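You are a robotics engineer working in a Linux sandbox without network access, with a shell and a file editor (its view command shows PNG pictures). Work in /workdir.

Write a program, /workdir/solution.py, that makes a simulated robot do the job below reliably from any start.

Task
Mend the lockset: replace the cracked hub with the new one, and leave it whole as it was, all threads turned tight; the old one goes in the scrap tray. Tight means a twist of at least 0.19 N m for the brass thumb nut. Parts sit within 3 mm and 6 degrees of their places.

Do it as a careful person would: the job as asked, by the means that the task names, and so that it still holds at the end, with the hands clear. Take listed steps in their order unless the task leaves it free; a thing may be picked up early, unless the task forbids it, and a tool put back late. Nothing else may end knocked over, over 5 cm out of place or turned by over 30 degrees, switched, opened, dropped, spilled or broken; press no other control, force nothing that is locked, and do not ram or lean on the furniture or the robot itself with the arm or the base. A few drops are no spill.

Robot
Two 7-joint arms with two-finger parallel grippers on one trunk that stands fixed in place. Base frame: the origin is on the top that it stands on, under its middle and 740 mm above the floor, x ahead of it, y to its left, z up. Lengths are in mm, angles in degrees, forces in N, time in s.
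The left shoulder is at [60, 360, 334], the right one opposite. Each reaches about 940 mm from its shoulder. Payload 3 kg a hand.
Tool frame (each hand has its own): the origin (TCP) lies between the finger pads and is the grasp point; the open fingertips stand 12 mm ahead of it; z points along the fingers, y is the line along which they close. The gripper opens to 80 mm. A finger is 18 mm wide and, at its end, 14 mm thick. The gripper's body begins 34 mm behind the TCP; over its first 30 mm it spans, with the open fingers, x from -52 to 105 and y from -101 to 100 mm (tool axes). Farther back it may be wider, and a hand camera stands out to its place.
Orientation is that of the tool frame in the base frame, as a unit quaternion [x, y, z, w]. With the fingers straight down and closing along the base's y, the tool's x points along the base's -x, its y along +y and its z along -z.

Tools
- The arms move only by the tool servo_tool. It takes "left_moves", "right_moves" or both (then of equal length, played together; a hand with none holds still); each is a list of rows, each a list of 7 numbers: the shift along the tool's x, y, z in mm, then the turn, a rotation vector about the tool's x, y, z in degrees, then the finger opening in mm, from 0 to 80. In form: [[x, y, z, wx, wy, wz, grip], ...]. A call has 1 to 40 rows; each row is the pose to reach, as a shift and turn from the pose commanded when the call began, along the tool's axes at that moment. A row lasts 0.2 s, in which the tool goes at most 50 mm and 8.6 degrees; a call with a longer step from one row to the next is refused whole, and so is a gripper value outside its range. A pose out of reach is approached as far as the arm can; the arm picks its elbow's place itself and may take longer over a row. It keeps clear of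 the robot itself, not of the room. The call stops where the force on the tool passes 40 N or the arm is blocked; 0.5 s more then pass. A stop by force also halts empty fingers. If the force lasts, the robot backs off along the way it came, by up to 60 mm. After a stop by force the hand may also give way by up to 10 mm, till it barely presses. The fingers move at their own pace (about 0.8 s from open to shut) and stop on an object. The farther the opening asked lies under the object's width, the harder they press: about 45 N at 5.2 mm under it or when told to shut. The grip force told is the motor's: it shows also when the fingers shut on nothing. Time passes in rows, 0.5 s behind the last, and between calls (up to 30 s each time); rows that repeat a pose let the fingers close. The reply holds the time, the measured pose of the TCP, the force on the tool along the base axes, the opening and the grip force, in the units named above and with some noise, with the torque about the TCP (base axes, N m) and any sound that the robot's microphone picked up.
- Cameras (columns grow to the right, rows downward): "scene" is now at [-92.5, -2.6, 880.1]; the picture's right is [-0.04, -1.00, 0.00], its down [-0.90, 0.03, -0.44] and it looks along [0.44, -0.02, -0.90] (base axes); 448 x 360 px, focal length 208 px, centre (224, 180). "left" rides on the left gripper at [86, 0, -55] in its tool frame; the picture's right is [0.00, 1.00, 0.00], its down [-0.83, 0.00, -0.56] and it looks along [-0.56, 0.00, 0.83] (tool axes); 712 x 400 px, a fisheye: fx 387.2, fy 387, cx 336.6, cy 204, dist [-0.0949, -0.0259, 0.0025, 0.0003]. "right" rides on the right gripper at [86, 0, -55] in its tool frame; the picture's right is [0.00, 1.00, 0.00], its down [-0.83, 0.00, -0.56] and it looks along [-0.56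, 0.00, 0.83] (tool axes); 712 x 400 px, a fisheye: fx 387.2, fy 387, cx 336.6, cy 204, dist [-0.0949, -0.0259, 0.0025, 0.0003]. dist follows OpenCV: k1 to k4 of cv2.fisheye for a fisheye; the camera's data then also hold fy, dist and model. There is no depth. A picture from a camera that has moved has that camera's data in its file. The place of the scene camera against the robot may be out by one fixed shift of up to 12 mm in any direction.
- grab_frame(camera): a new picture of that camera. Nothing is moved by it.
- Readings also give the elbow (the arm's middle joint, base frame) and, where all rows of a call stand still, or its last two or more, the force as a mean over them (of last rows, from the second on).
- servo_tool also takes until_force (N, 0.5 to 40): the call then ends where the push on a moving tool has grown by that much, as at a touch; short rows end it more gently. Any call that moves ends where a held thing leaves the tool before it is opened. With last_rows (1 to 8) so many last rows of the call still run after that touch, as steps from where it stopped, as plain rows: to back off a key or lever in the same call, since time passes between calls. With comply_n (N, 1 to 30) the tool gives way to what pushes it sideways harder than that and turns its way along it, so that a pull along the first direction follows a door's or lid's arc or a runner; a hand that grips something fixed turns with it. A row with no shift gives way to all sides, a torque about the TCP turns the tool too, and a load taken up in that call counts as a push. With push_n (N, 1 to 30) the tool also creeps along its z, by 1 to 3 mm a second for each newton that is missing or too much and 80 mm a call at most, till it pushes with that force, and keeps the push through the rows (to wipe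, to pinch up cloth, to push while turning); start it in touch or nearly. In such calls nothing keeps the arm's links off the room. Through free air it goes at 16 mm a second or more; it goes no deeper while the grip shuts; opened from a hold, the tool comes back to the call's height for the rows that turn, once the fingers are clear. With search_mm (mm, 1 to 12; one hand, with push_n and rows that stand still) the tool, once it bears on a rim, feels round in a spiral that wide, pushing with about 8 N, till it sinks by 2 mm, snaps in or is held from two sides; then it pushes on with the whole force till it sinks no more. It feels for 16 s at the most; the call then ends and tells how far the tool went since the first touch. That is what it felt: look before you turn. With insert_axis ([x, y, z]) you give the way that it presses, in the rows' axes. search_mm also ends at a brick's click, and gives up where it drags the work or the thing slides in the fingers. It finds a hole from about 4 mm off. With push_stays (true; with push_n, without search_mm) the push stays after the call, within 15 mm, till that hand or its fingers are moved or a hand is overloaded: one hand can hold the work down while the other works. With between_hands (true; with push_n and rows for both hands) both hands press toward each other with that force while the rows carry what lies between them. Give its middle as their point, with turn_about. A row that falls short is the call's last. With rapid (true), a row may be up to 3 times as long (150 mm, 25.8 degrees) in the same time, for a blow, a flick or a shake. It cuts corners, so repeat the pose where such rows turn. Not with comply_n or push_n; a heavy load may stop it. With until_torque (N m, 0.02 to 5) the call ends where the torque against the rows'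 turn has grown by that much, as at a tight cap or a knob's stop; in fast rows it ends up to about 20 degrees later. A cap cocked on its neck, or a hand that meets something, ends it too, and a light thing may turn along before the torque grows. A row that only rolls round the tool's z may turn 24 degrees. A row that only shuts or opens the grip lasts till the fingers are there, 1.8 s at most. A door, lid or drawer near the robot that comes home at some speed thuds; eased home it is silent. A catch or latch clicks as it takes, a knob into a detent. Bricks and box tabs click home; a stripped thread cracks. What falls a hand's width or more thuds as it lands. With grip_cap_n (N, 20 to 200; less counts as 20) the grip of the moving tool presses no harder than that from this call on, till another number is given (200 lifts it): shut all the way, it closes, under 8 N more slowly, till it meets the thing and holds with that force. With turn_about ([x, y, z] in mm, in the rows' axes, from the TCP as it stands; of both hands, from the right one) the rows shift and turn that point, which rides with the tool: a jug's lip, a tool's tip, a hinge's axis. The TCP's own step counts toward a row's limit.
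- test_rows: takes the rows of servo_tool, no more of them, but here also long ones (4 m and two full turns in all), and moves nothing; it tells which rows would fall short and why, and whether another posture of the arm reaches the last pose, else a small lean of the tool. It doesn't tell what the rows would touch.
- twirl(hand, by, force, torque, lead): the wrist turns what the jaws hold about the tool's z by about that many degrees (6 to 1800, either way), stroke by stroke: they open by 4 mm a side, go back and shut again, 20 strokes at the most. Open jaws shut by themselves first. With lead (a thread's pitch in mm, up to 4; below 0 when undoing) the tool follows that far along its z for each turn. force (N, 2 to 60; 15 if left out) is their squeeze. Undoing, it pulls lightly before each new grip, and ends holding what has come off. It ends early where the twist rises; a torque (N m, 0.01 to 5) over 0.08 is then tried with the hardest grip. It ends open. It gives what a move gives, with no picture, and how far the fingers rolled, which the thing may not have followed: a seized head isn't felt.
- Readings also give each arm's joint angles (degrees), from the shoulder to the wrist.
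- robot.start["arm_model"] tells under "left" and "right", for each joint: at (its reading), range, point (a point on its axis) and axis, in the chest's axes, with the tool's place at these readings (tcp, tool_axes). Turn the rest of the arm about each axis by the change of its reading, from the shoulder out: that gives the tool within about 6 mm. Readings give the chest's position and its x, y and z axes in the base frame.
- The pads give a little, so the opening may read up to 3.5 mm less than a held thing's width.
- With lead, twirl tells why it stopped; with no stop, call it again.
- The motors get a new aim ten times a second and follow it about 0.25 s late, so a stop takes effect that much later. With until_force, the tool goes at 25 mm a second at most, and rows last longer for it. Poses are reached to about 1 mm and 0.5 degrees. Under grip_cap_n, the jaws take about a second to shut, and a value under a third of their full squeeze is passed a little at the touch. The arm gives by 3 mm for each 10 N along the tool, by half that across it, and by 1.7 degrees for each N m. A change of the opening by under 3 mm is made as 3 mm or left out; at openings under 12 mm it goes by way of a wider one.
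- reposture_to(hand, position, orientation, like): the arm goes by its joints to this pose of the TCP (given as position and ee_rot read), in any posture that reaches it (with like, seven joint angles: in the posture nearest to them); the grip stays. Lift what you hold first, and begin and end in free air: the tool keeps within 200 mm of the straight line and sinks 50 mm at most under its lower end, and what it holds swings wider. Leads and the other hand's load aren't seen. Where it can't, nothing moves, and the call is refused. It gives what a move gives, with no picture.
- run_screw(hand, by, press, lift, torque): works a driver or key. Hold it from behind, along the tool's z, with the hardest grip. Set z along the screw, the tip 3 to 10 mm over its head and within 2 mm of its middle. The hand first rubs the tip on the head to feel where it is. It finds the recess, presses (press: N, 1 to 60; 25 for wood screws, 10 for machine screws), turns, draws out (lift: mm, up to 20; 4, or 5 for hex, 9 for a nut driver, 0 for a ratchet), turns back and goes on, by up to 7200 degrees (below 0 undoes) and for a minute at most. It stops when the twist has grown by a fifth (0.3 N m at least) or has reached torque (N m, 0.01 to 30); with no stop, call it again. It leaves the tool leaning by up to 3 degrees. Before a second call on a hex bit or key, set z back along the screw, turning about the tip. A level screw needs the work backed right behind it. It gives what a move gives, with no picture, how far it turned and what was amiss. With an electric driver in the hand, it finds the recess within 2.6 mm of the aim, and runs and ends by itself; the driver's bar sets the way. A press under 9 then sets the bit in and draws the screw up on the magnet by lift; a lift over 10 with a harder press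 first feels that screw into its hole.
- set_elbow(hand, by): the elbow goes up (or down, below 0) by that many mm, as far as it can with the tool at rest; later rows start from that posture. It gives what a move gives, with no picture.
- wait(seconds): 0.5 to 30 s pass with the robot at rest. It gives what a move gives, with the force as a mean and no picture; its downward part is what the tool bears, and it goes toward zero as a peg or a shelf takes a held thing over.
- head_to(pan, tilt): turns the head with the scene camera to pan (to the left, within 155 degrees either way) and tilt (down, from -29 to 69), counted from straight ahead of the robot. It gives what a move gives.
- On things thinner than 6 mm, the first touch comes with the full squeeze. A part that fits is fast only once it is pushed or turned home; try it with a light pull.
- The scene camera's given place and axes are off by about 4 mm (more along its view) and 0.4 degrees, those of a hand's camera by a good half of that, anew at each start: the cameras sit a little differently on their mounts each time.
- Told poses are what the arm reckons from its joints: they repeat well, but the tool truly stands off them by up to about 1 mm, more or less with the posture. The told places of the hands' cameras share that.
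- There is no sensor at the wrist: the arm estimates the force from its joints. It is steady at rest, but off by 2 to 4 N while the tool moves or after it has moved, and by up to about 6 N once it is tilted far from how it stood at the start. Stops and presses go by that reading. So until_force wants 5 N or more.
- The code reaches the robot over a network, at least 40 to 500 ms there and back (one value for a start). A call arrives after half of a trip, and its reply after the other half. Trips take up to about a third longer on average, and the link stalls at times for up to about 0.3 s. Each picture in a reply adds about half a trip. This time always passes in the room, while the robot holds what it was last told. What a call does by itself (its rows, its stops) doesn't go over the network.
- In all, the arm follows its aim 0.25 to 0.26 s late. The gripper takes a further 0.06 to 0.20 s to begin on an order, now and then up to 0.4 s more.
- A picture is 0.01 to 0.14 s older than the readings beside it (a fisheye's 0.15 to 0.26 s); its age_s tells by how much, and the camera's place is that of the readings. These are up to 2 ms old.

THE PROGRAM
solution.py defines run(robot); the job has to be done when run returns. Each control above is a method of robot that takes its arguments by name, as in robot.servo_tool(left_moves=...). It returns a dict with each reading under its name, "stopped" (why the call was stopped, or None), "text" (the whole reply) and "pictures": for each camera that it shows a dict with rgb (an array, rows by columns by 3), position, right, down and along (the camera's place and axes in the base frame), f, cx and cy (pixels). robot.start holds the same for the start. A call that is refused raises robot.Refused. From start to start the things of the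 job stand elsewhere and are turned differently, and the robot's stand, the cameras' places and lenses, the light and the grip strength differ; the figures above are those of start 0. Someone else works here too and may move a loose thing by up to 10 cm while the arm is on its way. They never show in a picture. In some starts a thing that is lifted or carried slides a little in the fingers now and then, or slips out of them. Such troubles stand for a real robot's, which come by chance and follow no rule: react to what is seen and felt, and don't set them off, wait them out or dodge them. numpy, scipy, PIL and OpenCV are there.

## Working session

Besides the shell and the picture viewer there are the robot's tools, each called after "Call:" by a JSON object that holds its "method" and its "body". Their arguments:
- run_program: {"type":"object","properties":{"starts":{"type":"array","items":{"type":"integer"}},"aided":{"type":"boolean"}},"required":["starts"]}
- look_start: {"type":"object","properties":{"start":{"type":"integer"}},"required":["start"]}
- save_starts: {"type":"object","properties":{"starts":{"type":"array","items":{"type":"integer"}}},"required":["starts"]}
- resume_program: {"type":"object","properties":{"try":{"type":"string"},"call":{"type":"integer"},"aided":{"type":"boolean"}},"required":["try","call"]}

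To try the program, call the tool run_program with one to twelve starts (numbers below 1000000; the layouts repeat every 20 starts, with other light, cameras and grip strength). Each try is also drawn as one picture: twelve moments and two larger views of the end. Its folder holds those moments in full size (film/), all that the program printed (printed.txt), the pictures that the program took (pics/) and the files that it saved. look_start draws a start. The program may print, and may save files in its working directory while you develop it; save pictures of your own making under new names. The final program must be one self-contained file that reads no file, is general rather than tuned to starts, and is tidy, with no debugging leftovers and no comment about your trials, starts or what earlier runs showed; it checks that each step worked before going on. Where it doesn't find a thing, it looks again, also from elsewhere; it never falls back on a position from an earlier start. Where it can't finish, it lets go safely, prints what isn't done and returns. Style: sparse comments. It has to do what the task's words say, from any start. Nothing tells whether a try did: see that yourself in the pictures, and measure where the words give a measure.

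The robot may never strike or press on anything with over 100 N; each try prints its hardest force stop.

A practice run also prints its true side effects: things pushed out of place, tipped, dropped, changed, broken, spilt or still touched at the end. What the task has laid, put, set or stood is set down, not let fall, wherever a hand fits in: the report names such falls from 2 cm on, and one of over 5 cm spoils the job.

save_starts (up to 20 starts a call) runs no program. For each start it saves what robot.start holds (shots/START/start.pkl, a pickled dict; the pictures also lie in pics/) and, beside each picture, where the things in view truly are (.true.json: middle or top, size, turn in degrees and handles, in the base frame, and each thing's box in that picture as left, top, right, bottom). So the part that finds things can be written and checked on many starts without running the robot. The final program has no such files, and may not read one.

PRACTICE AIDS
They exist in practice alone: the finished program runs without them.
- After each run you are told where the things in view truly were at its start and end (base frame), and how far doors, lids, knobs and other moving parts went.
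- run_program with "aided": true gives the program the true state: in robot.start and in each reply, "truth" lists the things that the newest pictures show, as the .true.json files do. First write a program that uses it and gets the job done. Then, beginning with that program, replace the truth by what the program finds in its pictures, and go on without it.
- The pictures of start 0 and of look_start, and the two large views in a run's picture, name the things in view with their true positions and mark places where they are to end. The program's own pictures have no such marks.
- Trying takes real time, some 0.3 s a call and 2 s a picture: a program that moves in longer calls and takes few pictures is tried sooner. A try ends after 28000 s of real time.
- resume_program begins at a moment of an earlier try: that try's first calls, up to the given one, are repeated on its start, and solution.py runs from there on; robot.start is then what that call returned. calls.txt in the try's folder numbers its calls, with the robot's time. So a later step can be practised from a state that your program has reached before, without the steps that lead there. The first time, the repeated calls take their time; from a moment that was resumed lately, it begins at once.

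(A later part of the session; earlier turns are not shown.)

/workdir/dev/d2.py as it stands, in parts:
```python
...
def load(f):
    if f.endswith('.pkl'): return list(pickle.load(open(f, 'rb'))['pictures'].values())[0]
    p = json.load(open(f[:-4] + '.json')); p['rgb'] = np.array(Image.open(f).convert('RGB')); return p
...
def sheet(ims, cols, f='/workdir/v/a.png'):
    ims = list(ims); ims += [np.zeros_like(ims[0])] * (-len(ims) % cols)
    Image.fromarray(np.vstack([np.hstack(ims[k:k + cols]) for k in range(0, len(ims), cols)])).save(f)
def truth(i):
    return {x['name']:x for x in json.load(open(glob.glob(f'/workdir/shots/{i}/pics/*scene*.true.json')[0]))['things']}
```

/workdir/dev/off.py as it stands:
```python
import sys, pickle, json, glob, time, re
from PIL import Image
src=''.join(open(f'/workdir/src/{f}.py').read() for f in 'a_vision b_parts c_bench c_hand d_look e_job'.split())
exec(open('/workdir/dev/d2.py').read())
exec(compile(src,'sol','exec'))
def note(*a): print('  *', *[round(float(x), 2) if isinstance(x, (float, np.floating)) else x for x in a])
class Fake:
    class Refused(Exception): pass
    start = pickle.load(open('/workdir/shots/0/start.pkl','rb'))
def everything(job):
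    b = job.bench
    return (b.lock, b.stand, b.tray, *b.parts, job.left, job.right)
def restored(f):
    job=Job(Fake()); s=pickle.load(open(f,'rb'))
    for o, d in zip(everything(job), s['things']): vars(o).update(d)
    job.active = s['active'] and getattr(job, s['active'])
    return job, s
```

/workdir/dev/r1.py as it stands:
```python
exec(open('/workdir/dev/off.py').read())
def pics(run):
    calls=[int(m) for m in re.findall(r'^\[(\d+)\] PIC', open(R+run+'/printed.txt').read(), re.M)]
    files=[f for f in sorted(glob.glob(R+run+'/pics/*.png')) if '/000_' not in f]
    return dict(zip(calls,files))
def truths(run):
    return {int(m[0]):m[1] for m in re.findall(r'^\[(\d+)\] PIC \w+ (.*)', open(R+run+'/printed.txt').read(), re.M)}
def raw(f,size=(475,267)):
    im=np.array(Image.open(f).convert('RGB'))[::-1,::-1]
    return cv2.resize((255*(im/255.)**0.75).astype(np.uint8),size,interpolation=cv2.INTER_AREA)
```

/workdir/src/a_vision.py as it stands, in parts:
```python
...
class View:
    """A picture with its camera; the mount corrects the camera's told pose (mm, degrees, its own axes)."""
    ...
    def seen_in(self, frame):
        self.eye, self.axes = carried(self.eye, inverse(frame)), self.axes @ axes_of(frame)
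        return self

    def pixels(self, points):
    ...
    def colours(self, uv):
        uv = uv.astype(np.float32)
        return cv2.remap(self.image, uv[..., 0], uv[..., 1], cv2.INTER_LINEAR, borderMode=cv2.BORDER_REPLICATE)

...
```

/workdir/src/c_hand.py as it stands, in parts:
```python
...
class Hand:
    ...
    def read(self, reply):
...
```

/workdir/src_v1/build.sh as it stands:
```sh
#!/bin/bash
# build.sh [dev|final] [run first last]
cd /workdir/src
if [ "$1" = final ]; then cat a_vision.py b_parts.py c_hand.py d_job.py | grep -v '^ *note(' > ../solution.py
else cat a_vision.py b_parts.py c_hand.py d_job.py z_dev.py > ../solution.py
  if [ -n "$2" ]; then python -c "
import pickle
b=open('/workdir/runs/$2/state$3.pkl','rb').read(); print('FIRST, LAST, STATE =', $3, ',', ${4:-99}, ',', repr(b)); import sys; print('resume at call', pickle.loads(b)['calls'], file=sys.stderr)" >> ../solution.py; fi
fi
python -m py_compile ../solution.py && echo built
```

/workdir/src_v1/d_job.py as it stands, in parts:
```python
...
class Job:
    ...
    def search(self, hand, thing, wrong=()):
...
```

```bash
cd /workdir; python - <<'E'
exec(open('/workdir/dev/r1.py').read())
a=pics('017_start19'); b=pics('017_start15')
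print(list(a)[-8:], list(b))
ka=list(a); kb=list(b)
sheet([raw(a[k],(534,300)) for k in ka[-5:-1]]+[raw(b[k],(534,300)) for k in kb[9:11]],2)
E
grep -v "PIC\|  lie\|calib" runs/017_start15/printed.txt | sed -n 24,40p | cut -c1-190
```

```text
[87, 89, 91, 93, 95, 97, 99, 101] [2, 4, 6, 8, 10, 12, 14, 16, 18, 30, 32, 34, 36, 38, 41, 43, 45, 47, 49, 51, 53, 55, 57, 59, 61, 63, 65, 67, 70, 72, 74, 76, 78, 80, 82, 85, 87, 89, 91, 93, 95, 97, 99, 102, 104, 106, 108, 110, 112, 115, 117, 119, 121, 123, 125, 127, 129, 131, 133, 135, 137, 139, 141, 143]
[26] 37s l servo 10  [404.2 237.4 136.4  -0.3   0.    3.4] j [2, -7, 18, 160, 7, 29, 14] F [-1.0, -0.6, 1.8] w 0.0 10.4 stopped in row 5 (left hand): the held thing left the tool;  
Trying again: the knob slipped out of the fingers.
[27] 38s l servo 1  [404.2 237.3 136.4  -0.3   0.    3.4] j [2, -7, 18, 160, 6, 29, 14] F [-1.0, -0.5, 1.9] w 10.0 0.0  
[28] 39s l servo 2  [403.7 238.  172.8  -0.3   0.    3.3] j [3, -14, 17, 160, 8, 37, 13] F [-1.5, 0.2, 1.2] w 10.0 0.0  
[29] 41s l servo 5  [333.8 236.8 239.5   0.2   0.1  -0.1] j [10, -40, 17, 169, 14, 51, 14] F [0.7, 0.7, 0.9] w 10.0 0.1  
  * sighting knob [548.75  60.03  12.    -0.    -0.     0.  ] 0.43
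  * sighting knob [579.71 229.7   93.29   0.84 178.98   2.61] 0.41
[31] 50s l servo 9  [548.1  58.9 135.3  -0.3  -0.1   0.1] j [9, 23, 23, 122, -14, 38, 41] F [-0.3, 0.6, 0.4] w 79.9 0.0  
[33] 52s l servo 9  [548.4  59.6 134.2 -54.8   0.3  -0. ] j [0, 24, 31, 122, -20, 39, -9] F [0.8, 0.3, 0.9] w 79.9 0.0  
[35] 57s l servo 16  [548.8  60.1 135.5  54.8  -0.4   0. ] j [20, 21, 12, 122, -6, 37, 91] F [-0.8, 1.5, 0.3] w 79.9 0.1  
  * inspect knob [600.27  34.13  35.73 -97.38  -1.54 -39.48] 0.19
  * inspect took 30.53
[37] 89s l servo 9  [579.  229.6 135.6   0.2   0.   -0.2] j [-5, 17, 18, 130, -9, 34, 21] F [-0.5, -0.4, 0.3] w 79.9 0.2  
[39] 90s l servo 1  [578.4 229.4 144.1   0.2   0.1  -0.2] j [-5, 15, 19, 130, -9, 35, 20] F [-0.5, 0.8, 0.1] w 79.9 0.0  
[40] 92s l servo 9  [580.7 229.1 144.9 -55.    0.2   0.3] j [-12, 17, 26, 130, -13, 36, -32] F [-0.4, 0.5, 1.9] w 79.9 0.0  
[42] 96s l servo 16  [580.4 228.8 144.5  55.1  -0.3  -0.2] j [4, 15, 10, 130, -4, 35, 72] F [0.3, 0.1, 1.0] w 79.9 0.0  
  * inspect knob [581.75 204.31  82.71 174.29 -89.29   1.66] 0.24
```

View /workdir/v/a.png

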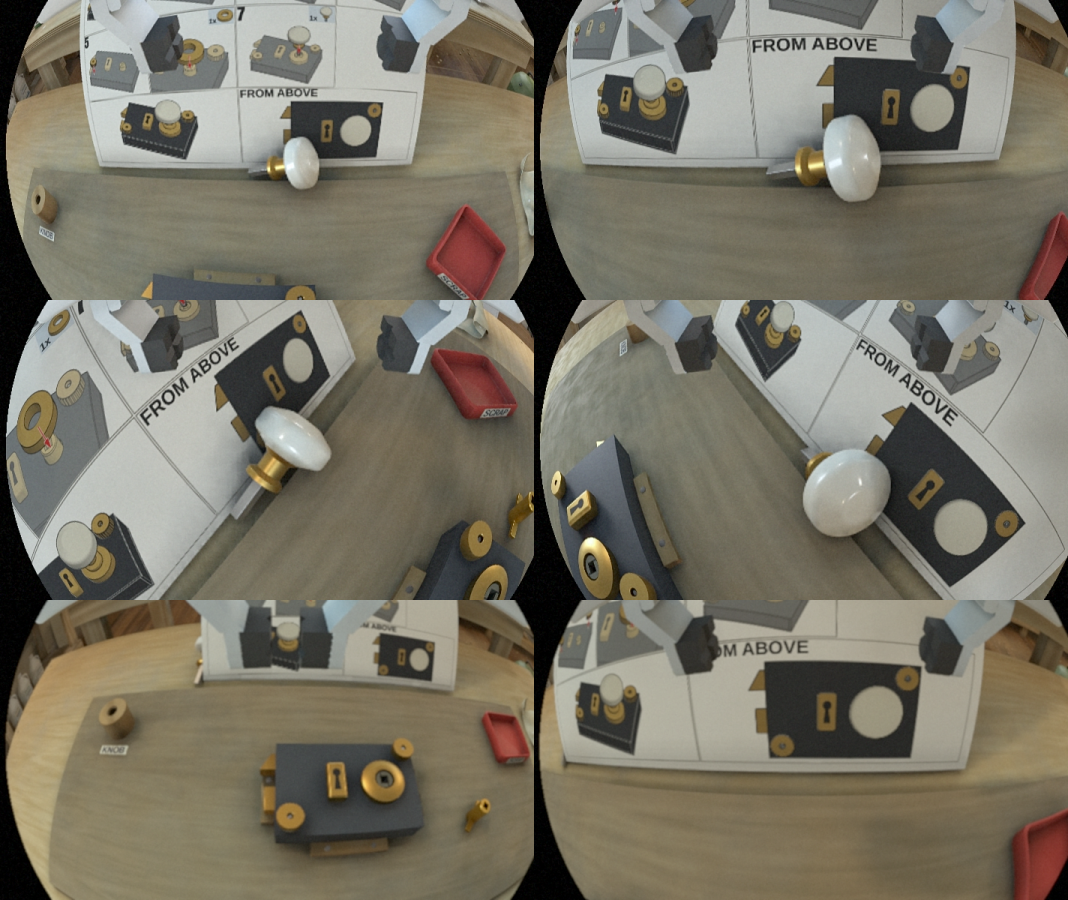

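```bash
cd /workdir; python - <<'E'
import glob,re
for f in sorted(glob.glob('runs/*/printed.txt')):
    L=open(f).read().split('\n'); nat=[]
    for i,l in enumerate(L):
        if 'held thing left' in l:
            prev=[x for x in L[max(0,i-8):i] if 'PIC' not in x and not x.startswith('  *')]
            if any('DROPPING' in x for x in prev): continue
            j=i
            while j>0 and not re.search(r'(twirl|servo 1 |servo \d+ +\[.*w [1-5]\d\.\d (3|4|5)\d)',L[j]): j-=1
            print(f[5:-12], re.sub(r' j.*? F .*? w',' w',l)[:125], '|', (L[i+1][:45] if 'PIC' not in L[i+1] else ''))
            print('      ', ' / '.join(re.sub(r'\[\d+\] (\d+s) (\w) (\w+) *(\d*).*?(\[.*?\]).*',r'\1 \3\4 \5',x)[:60] for x in prev[-3:]))
E
grep -h "hold " runs/017_*/printed.txt | cut -c1-120 | head -30
```

```text
010_start1 [25] 35s l servo 8  [428.  211.9 137.   -0.3  -0.3  -0.1] w 0.0 0.1 stopped in row 5 (left hand): the held thing left the too | Trying again: the knob slipped out of the fin
       31s servo1 [375.2  39.5  92.4  -0.    0.1  -0.2] / 33s servo7 [374.9  40.3 125.9  -0.    0.1  -0.2] / 34s servo1 [375.   40.3 136.7   0.1   0.1  -0.2]
011_start2 [230] 401s r servo 3  [372.4 240.1  84.7  90.    0.2  -0.2] w 0.0 32.4 stopped in row 3 (right hand): the held thing left the | Trying again: the nut slipped out of the fing
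       398s servo1 [372.4 239.9  43.7  90.    0.2  -0.3] / 399s servo4 [372.4 240.6  26.7  90.    0.2  -0.2] / 400s servo1 [372.4 240.6  26.5  90.    0.2  -0.2]
011_start2 [242] 413s r servo 3  [380.1 243.5  84.9  90.2  -0.    0.3] w 0.0 32.8 stopped in row 3 (right hand): the held thing left the | Trying again: the nut slipped out of the fing
       410s servo1 [379.9 242.8  43.5  90.1   0.1   0.4] / 411s servo4 [380.6 243.1  26.3  90.2  -0.    0.3] / 412s servo1 [380.7 243.1  26.5  90.2  -0.    0.3]
011_start4 [128] 268s r servo 5  [253.1 237.6  86.7 179.8  -0.5   0. ] w 0.0 29.7 stopped in row 5 (right hand): the held thing left the | Trying again: the cover slipped out of the fi
       264s servo1 [378.1 235.6  57.3 179.5   0.3  -0.5] / 265s servo4 [377.6 235.5  74.8 179.5   0.3  -0.3] / 266s servo1 [377.8 235.   85.  179.5   0.3  -0.5]
015_start11 [166] 361s r servo 9  [325.8 243.7  88.  125.   28.4  -9.3] w 0.0 38.4 stopped in row 6 (right hand): the held thing left the | Trying again: the nut slipped out of the fing
       [163] TEST right hand would fall short: row 8, 9 (row 8: the / [164] TEST every row is in reach / 359s servo1 [339.7 225.8  88.2  92.6  31.2   2. ]
015_start11 [199] 419s r servo 10  [328.8  52.3  84.7 119.1 -14.6 -12.3] w 0.0 35.1 stopped in row 6 (right hand): the held thing left th | Trying again: the nut slipped out of the fing
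       415s servo10 [282.4  53.4  88.3 151.  -14.6 -26.4] / 416s servo19 [280.3  52.7  85.  150.8 -14.5 -26.8] / [198] TEST every row is in reach
015_start13 [77] 134s r servo 14  [361.6 109.8  84.9  56.2   0.2   0.3] w 33.2 0.1 stopped in row 11 (right hand): the held thing left th | Trying again: the right hand fell short of it
       128s servo3 [326.7  42.8  84.7  90.1   0.2   0.3] / 129s servo4 [362.  108.9  85.4  90.2  -0.   -0. ] / 132s servo8 [361.9 109.4  85.  134.6  -0.1  -0.3]
015_start13 [138] 254s r servo 14  [ 416.9   29.    85.1 -138.7   40.3   -3.3] w 0.0 26.3 stopped in row 8 (right hand): the held thing l | Trying again: the nut slipped out of the fing
       [135] TEST every row is in reach / 249s servo2 [430.   60.2  84.2  63.1  28.  -13.7] / 252s servo14 [421.5  38.8  84.9 166.8  36.1  -6.7]
015_start13 [169] 296s r servo 11  [422.7  43.8  84.6 -13.2  36.5  -6.4] w 0.0 28.6 stopped in row 11 (right hand): the held thing left t | Trying again: the nut slipped out of the fing
       [166] TEST right hand would fall short: row 8, 9 (row 8: the / [167] TEST every row is in reach / 293s servo2 [430.1  70.   85.2  63.8  28.5 -13. ]
017_start14 [220] 520s r servo 2  [390.1 -89.6  99.8 125.1   0.   -0.4] w 0.0 29.0 stopped in row 2 (right hand): the held thing left the | Trying again: the new hub slipped out of the 
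       516s servo4 [389.4 -89.5  48.2 125.1   0.   -0.4] / 517s servo1 [389.5 -89.6  48.2 125.1   0.   -0.4] / 518s servo3 [390.1 -89.8  59.7 125.1  -0.   -0.3]
017_start15 [26] 37s l servo 10  [404.2 237.4 136.4  -0.3   0.    3.4] w 0.0 10.4 stopped in row 5 (left hand): the held thing left the t | Trying again: the knob slipped out of the fin
       32s servo1 [374.1 137.9  91.8  -0.3   0.2  -0. ] / 34s servo7 [373.7 137.4 125.3  -0.3   0.2  -0.1] / 36s servo1 [374.  137.7 136.3  -0.3   0.2  -0. ]
017_start18 [65] 154s r servo 7  [373.9 247.9  84.8  89.9  -0.2   0.2] w 26.9 0.1 stopped in row 7 (right hand): the held thing left the  | Trying again: the rose slipped out of the fin
       150s servo1 [374.6  88.2  57.2  90.4   0.2   0.1] / 151s servo3 [375.6  87.9  70.8  90.4   0.2   0.1] / 152s servo1 [375.2  88.   85.1  90.4   0.2   0.1]
017_start18 [221] 602s r servo 1  [374.4  87.3  84.5  90.4   0.3   0. ] w 0.0 30.0 stopped in row 1 (right hand): the held thing left the | Trying again: the cracked hub slipped out of 
       599s servo4 [374.9  87.5  51.9  90.4  -0.2  -0. ] / 600s servo1 [374.9  87.5  52.   90.4   0.3   0. ] / 601s servo3 [374.5  87.7  64.5  90.4   0.3   0. ]
  * hold knob [ 0.67 -1.29  0.    0.    0.    0.  ] 0.69 [ 5.12 -1.06 -6.41  0.    0.    0.99] 0.69
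  * hold new hub [ 0.85 -0.13  0.   -1.81  0.    0.  ] 0.73 [ 3.09  0.02 -1.91 -0.65  0.    1.1 ] 0.67
  * hold new hub [ 0.46  0.62  0.   -0.44  0.    0.  ] 0.8 [ 0.16  0.61  0.15 -0.77  0.    0.01] 0.79
  * hold lever [-0.33  0.6   0.   -0.18  0.    0.  ] 0.42 [-2.67  0.49  0.14  0.1   0.    2.36] 0.83
  * hold cover [-0.27 -0.37  0.   -0.16  0.    0.  ] 0.76 [-0.26 -0.35  0.06 -0.13  0.   -0.26] 0.76
  * hold nut [0.37 0.52 0.   0.   0.   0.  ] 0.97 [ 1.66  0.52 -0.63  0.    0.   -1.59] 0.99
  * hold nut [-0.09  0.3   0.    0.    0.    0.  ] 0.9 [ 1.28  0.3  -0.96  0.    0.   -0.61] 0.95
  * hold rose [0.2  0.44 0.   0.   0.   0.  ] 0.85 [ 1.    0.42 -0.74  0.    0.   -0.11] 0.97
  * hold knob [0.8  0.38 0.   0.   0.   0.  ] 0.71 [ 4.21  0.47 -5.26  0.    0.    1.72] 0.77
  * hold knob [-0.51  0.63  0.    0.    0.    0.  ] 0.73 [ 0.73  0.7  -1.91  0.    0.    0.29] 0.72
  * hold knob [0.8  0.51 0.   0.   0.   0.  ] 0.55 [ 4.96  0.5  -5.97  0.    0.    0.69] 0.67
  * hold knob [-0.24  0.25  0.    0.    0.    0.  ] 0.64 [-0.22  0.25 -0.12  0.    0.    0.19] 0.67
  * hold new hub [ 0.36  0.78  0.   -0.43  0.    0.  ] 0.88 [ 2.54  0.79 -1.02  1.21  0.   -0.65] 0.85
  * hold knob [ 0.49 -1.1   0.    0.    0.    0.  ] 0.73 [ 1.51 -1.1  -1.27  0.    0.    0.09] 0.77
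  * hold new hub [ 0.77  0.19  0.   -0.16  0.    0.  ] 0.77 [ 2.18  0.17 -0.55  1.72  0.   -0.75] 0.75
  * hold lever [ 0.12 -0.42  0.   -0.74  0.    0.  ] 0.56 [-2.46 -0.33  0.88 -0.16  0.    2.17] 0.86
  * hold cover [ 0.43  0.23  0.   -0.2   0.    0.  ] 0.5 [-0.1   0.14  0.61  0.16  0.   -0.34] 0.77
  * hold knob [0.69 0.96 0.   0.   0.   0.  ] 0.66 [ 0.24  0.85 -1.91  0.    0.    2.56] 0.64
```

```bash
cd /workdir; cat > dev/seg.sh <<'E'
#!/bin/bash
# seg.sh run pattern nth before after word : log segment with the truth of one part only
f=/workdir/runs/$1/printed.txt; n=$(grep -n "$2" $f | sed -n "$3p" | cut -d: -f1)
sed -n "$((n-$4)),$((n+$5))p" $f | grep -v "  lie \|took\|TEST" | python3 -c "
import sys,re
last=None
for l in sys.stdin:
    l=l.rstrip()
    if ' PIC ' in l:
        t='; '.join(x for x in re.sub(r'.*PIC \w+ ','',l).split('; ') if '$6' in x)
        if t!=last: print(l.split(' PIC')[0],'PIC',t)
        last=t
    elif '${7:-}'=='' and ' servo ' in l and 'stopped' not in l: continue
    else: print(re.sub(r' +',' ',re.sub(r' j \[.*?\]','',l))[:150])
"
E
chmod +x dev/seg.sh; dev/seg.sh 017_start14 "DROPPING lever" 1 12 330 lever | head -50; echo; dev/seg.sh 017_start20 "DROPPING nut" 2 2 260 nut | head -40
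```

```text
 * measure lock [324.01 121.86 0. 0.28 0. 0. ] [ 0. -0.06 0. -0.15 0. 0. ] 0.62
[257] PIC lever [422, 121, 18] -90 0
 * measure lever [421.84 147.26 12. 0.26 0. 0. ] [ 0.78 -1.1 0. 0.05 0. 0. ] 0.67
!!! DROPPING lever [347. 127.1 84. 90.33 -13.81 -0.53] 13.39698411043873
Trying again: the lever slipped out of the fingers.
[271] 620s r repos {'position': [480.0, -503.99999999999994, 335.0], 'orientation': [-0.2588190451025207, 0.9659258262890682, 0.0, 0.0], 'like': [0, 0
[273] PIC lever [339, 109, 31] -80 88
 * sighting lever [ 351.3 90.42 18.94 -168.75 17.56 -88.27] 0.64
 * sighting lever [353.14 30.7 33.26 -96.27 -2.4 -21.87] 0.63
 * sighting lever [511.66 -29. 12. 91.03 -0. 0. ] 0.6
 * sighting lever [362.67 150.64 33.26 3.02 21.97 1.16] 0.56
 * sighting lever [372.38 71.61 18.94 179.72 -0.43 -90. ] 0.55
 * sighting lever [361.75 86.35 45.6 -2.22 -21.98 0.85] 0.54
 * sighting lever [ 382.29 79.57 14.6 -177.43 21.98 0.98] 0.52
 * sighting lever [358.9 107.43 49.94 -1.64 2.58 89.96] 0.51
 * sighting lever [ 508.64 -25.83 18.94 -179.98 0.03 -90. ] 0.46
 * sighting lever [ 508.71 0.35 18.94 -179.75 0.39 -90. ] 0.4
 * inspect lever [328.56 133.46 27.25 1.47 -16.5 90.9 ] 0.54
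 * inspect lever [301.11 31.24 15.11 89.23 -79.72 0.33] 0.39
 * inspect lever [522.42 17.72 8.09 0.71 -2.81 111.45] 0.34
 * sighting lever [512.62 237.82 33.26 5.35 21.9 2.05] 0.62
 * sighting lever [487.69 192.45 12. 1.04 -0. 0. ] 0.59
 * sighting lever [519.62 260.73 33.26 5.99 21.88 2.3 ] 0.58
 * sighting lever [488. 108.34 12. 179.11 -0. 0. ] 0.57
 * sighting lever [315.93 88.33 45.6 -89.05 -0.36 22. ] 0.55
 * sighting lever [332.45 58.8 64.26 -88.28 0.66 -21.99] 0.54
 * sighting lever [356.22 53.97 43. -94.79 -0. 0. ] 0.53
 * sighting lever [361.41 190.05 33.26 12.71 21.46 4.84] 0.53
 * sighting lever [530.07 222.83 12. 161.46 -0. 0. ] 0.52
 * sighting lever [355.51 180.39 43. -3.18 -0. 0. ] 0.52
 * sighting lever [309.98 124.24 64.26 30.11 19.03 11.04] 0.48
 * sighting lever [ 336.39 98.92 14.6 -147.34 18.52 11.87] 0.47
 * sighting lever [ 356.1 67.46 43. -171.52 -0. 0. ] 0.45
 * sighting lever [377.52 62.94 18.94 -87.87 89.94 3.35] 0.44
 * sighting lever [276.03 180.56 43. -23.8 -0. 0. ] 0.42
 * sighting lever [ 379.93 73.5 18.94 -179.44 0.88 -90. ] 0.42
 * sighting lever [318.17 127.2 64.26 174.47 -21.9 2.12] 0.4
[302] PIC 
[306] PIC lever [339, 109, 31] -80 88
 * inspect lever [ 525.36 189.05 39.17 157.69 -20.27 -109.16] 0.44
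 * inspect lever [ 514.91 175.97 23.02 -179.19 -2.25 11.07] 0.37
 * inspect lever [531.05 241.93 11.2 -7.96 6.59 23.01] 0.44
 * sighting lever [ 273.94 87.02 18.94 -179.21 1.24 -89.99] 0.68
 * sighting lever [ 494.64 226.32 12. -179.53 -0. 0. ] 0.62
 * sighting lever [367.81 54.78 49.94 179.88 -0.19 -90. ] 0.58
 * sighting lever [361.9 159.44 33.26 5.41 21.9 2.08] 0.58
 * sighting lever [ 520.14 1. 18.94 -178.33 2.62 -89.96] 0.56
 * sighting lever [375.66 138.95 33.26 4.68 21.93 1.79] 0.54
 * sighting lever [ 374.47 63.85 43. -179.74 -0. 0. ] 0.54
 * sighting lever [ 274.41 61.93 43. -179.4 -0. 0. ] 0.48

!!! DROPPING nut [360.4 110.5 85.5 90.69 -37.71 -0.47] 37.51207451123925
Trying again: the nut slipped out of the fingers.
[282] 571s r repos {'position': [480.0, -503.99999999999994, 335.0], 'orientation': [-0.2588190451025207, 0.9659258262890682, 0.0, 0.0], 'like': [0, 0
[284] PIC nut [429, 97, 19] -30 0; nut [361, -77, 25] -98 90
 * sighting nut [551.66 273.06 30.12 89.68 0.83 150. ] 0.57
 * sighting nut [319.38 194.09 60.39 0.84 119.99 1.76] 0.56
 * sighting nut [ 328.37 34.21 29.39 -164.42 -115.59 -32.23] 0.53
 * sighting nut [430.2 285.19 15.72 2.57 29.97 1.35] 0.53
 * sighting nut [299.71 247.89 55. 100.45 -16.32 88.51] 0.5
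 * sighting nut [ 327.79 130.77 61.12 -165.78 -145.41 -36.84] 0.49
 * sighting nut [329.47 77.94 20.39 179.92 -60. 0.08] 0.48
 * sighting nut [370.71 145.09 55. 93.19 -5.01 89.86] 0.46
 * sighting nut [517.12 104.44 26.21 -0.28 179. -0.88] 0.46
 * sighting nut [542.44 91.53 29.39 27.72 106.22 55.83] 0.45
 * sighting nut [288.37 241.06 46.72 81.59 4.39 29.68] 0.41
 * sighting nut [ 523.81 14.22 20.39 -167.99 -58.69 -12.48] 0.41
 * inspect nut [ 555.66 244.34 29.53 -83.45 14.8 -119.71] 0.32
[295] PIC nut [429, 97, 19] -30 0
[297] PIC nut [429, 97, 19] -30 0; nut [361, -77, 25] -98 90
[299] PIC nut [429, 97, 19] -30 0
 * inspect nut [318.49 191.61 61.71 -0.77 109.44 -0.75] 0.36
[301] PIC nut [429, 97, 19] -30 0; nut [361, -77, 25] -98 90
 * inspect nut [308.1 86.39 28.89 0.63 124.66 0. ] 0.29
 * sighting nut [372.3 -79.34 24. -95.74 -9. -89.55] 0.96
 * sighting nut [518.97 103.87 30.12 100.31 -26.85 147.58] 0.52
 * sighting nut [329.08 139.52 55. -44.26 64.46 -62.81] 0.48
 * sighting nut [548.28 132.24 24. 8.29 89.06 12.97] 0.45
 * sighting nut [527.79 28.51 24. 2.84 89.89 4.46] 0.43
 * inspect nut [ 359.1 -79.83 31.03 133.86 -132.33 76.36] 0.34
[315] 724s r servo 9 [517.6 96. 142.5 91.5 -0.4 0.6] F [-1.2, -1.1, 1.6] w 80.0 0.1 stopped in row 9 (right hand): the force on the tool passed its li
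Trying again: the right hand fell short of its goal.
 * sighting nut [ 579.53 151.72 24. -101.64 -18.16 -88.15] 0.66
 * sighting nut [320.32 193.6 60.39 2.95 119.84 6.18] 0.63
 * sighting nut [639.71 221.09 15.72 -12.36 29.3 -6.42] 0.62
 * sighting nut [325.41 165.99 46.72 154.1 -26.99 13.1 ] 0.55
 * sighting nut [344.36 93.54 29.39 -4.14 119.69 -8.66] 0.54
 * sighting nut [557.54 271.74 20.39 -93.87 -4.05 -59.86] 0.54
 * sighting nut [326.94 134.56 51.39 39.35 46.4 38.04] 0.5
 * sighting nut [314.23 244.09 55. 123.37 -49.5 75.16] 0.49
 * sighting nut [614.29 215.38 30.12 83.63 16.65 149.07] 0.46
```

```bash
cd /workdir; python - <<'E'
exec(open('/workdir/dev/r1.py').read())
for i in (0,1,15,16,18):
    t=truth(i); l=t['lock leaflet']; c=t['lock cover']
    print(i, {k:v for k,v in l.items() if k not in('name','box')}, c['centre'])
job,s=restored(R+'017_start16/state10.pkl'); P=pics('017_start16'); T=truths('017_start16')
cs=[c for c in P if c>s['calls']][:1]
job9,s9=restored(R+'017_start16/state9.pkl'); c9=[c for c in P if c>s9['calls']][0]
job7,s7=restored(R+'017_start16/state7.pkl'); c7=[c for c in P if c>s7['calls']][0]
ims=[]
for c in (c7,c9,cs[0]):
    v=View(load(P[c]),job.right.mount).seen_in(job.bench.lock.pose); print(c,v.eye)
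    x,y=np.meshgrid(np.arange(-65,65,0.25),np.arange(100,-95,-0.25))
    im=v.colours(v.pixels(np.stack([x,y,np.full_like(x,30)],-1))).clip(0,255); im=(255*(im/255)**0.6).astype(np.uint8)
    for yy in range(-80,100,20): im[int((100-yy)*4),::5]=(0,255,0)
    for xx in range(-60,61,20): im[::5,int((xx+65)*4)]=(0,255,0)
    ims.append(im)
sheet(ims,3)
E
grep -n "^\[31[2-5]\]" runs/017_start20/printed.txt | grep -v PIC | cut -c1-170
```

```text
0 {'centre': [605.0, 170.0, 133.0], 'size': [420.0, 193.0, 265.0], 'yaw': -90.0, 'tilt': 0, 'foot_top_z': [0.0, 265.0]} [325.0, 170.0, 49.0]
1 {'centre': [655.0, 70.0, 133.0], 'size': [420.0, 193.0, 265.0], 'yaw': -90.0, 'tilt': 0, 'foot_top_z': [0.0, 265.0]} [375.0, 70.0, 49.0]
15 {'centre': [664.0, 148.0, 133.0], 'size': [420.0, 193.0, 265.0], 'yaw': -90.0, 'tilt': 0, 'foot_top_z': [0.0, 265.0]} [375.0, 170.0, 49.0]
16 {'centre': [613.0, 80.0, 133.0], 'size': [420.0, 193.0, 265.0], 'yaw': -90.0, 'tilt': 0, 'foot_top_z': [0.0, 265.0]} [325.0, 120.0, 49.0]
18 {'centre': [658.0, 112.0, 133.0], 'size': [420.0, 193.0, 265.0], 'yaw': -91.0, 'tilt': 0, 'foot_top_z': [0.0, 265.0]} [375.0, 120.0, 49.0]
151 [-18.63 -83.95 141.17]
205 [   1.63 -103.39  180.23]
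228 [   1.56 -102.87  180.35]
572:[312] 700s r servo 16  [365.4 -78.7  85.1 145.1  -0.2  -0.3] j [-6, 14, 43, 152, -28, 20, -82] F [0.2, -0.5, 0.8] w 80.0 0.1  
597:[314] 721s r servo 3  [365.7 -78.4 144.5 145.   -0.1  -0.2] j [-15, -3, 59, 153, 4, 28, -106] F [-1.0, -1.8, 0.8] w 80.0 0.1  
598:[315] 724s r servo 9  [517.6  96.  142.5  91.5  -0.4   0.6] j [14, 36, 35, 104, -26, 49, -30] F [-1.2, -1.1, 1.6] w 80.0 0.1 stopped in row 9 (right hand): the force 
```

View /workdir/v/a.png

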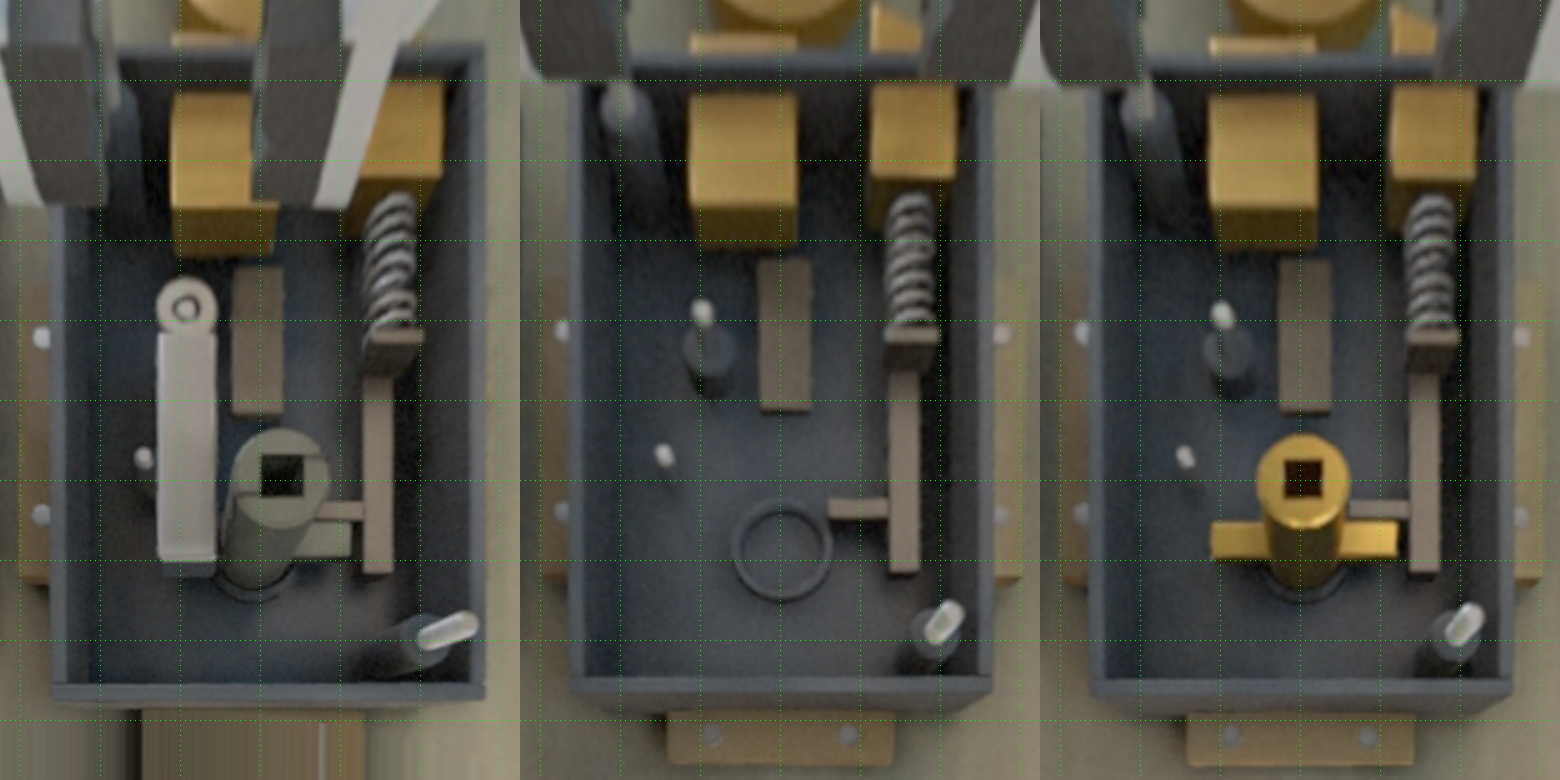

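```bash
cd /workdir; ls; ls src dev; wc -l src/*.py; cat src/build.sh
```

```text
__pycache__
dev
dump.py
pics
runs
shots
solution.py
src
src_v1
src_v2
start0
v
dev:
base.py
cam.py
d2.py
dbg.py
lg.sh
mr0.npy
o1.py
off.py
p1.py
p2.py
r1.py
r2.py
r3.py
r4.py
r5.py
r6.py
s1.py
seg.sh
t1.py
t2.py
t3.py
t4.py
u1.py
u2.py
u3.py
u4.py
vis.py
w1.py
w2.py

src:
a_vision.py
b_parts.py
build.sh
c_bench.py
c_hand.py
d_look.py
e_job.py
x_cfg.py
x_drop.py
x_palm.py
z_dev.py
  328 src/a_vision.py
  114 src/b_parts.py
  149 src/c_bench.py
  184 src/c_hand.py
  240 src/d_look.py
  335 src/e_job.py
    3 src/x_cfg.py
   24 src/x_drop.py
   14 src/x_palm.py
   61 src/z_dev.py
 1452 total
#!/bin/bash
# build.sh final | dev [run first last] ; DROPS=1 adds the drop harness
cd /workdir/src
ALL="a_vision.py b_parts.py c_bench.py c_hand.py d_look.py e_job.py"
if [ "$1" = final ]; then cat $ALL | grep -v '^ *note(' > ../solution.py
else cat $ALL z_dev.py $EXTRA > ../solution.py
  if [ -n "$2" ]; then python -c "
import pickle
b=open('/workdir/runs/$2/state$3.pkl','rb').read(); print('FIRST, LAST, STATE =', $3, ',', ${4:-99}, ',', repr(b)); import sys; print('resume at call', pickle.loads(b)['calls'], file=sys.stderr)" >> ../solution.py; fi
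fi
python -m py_compile ../solution.py && echo built
```

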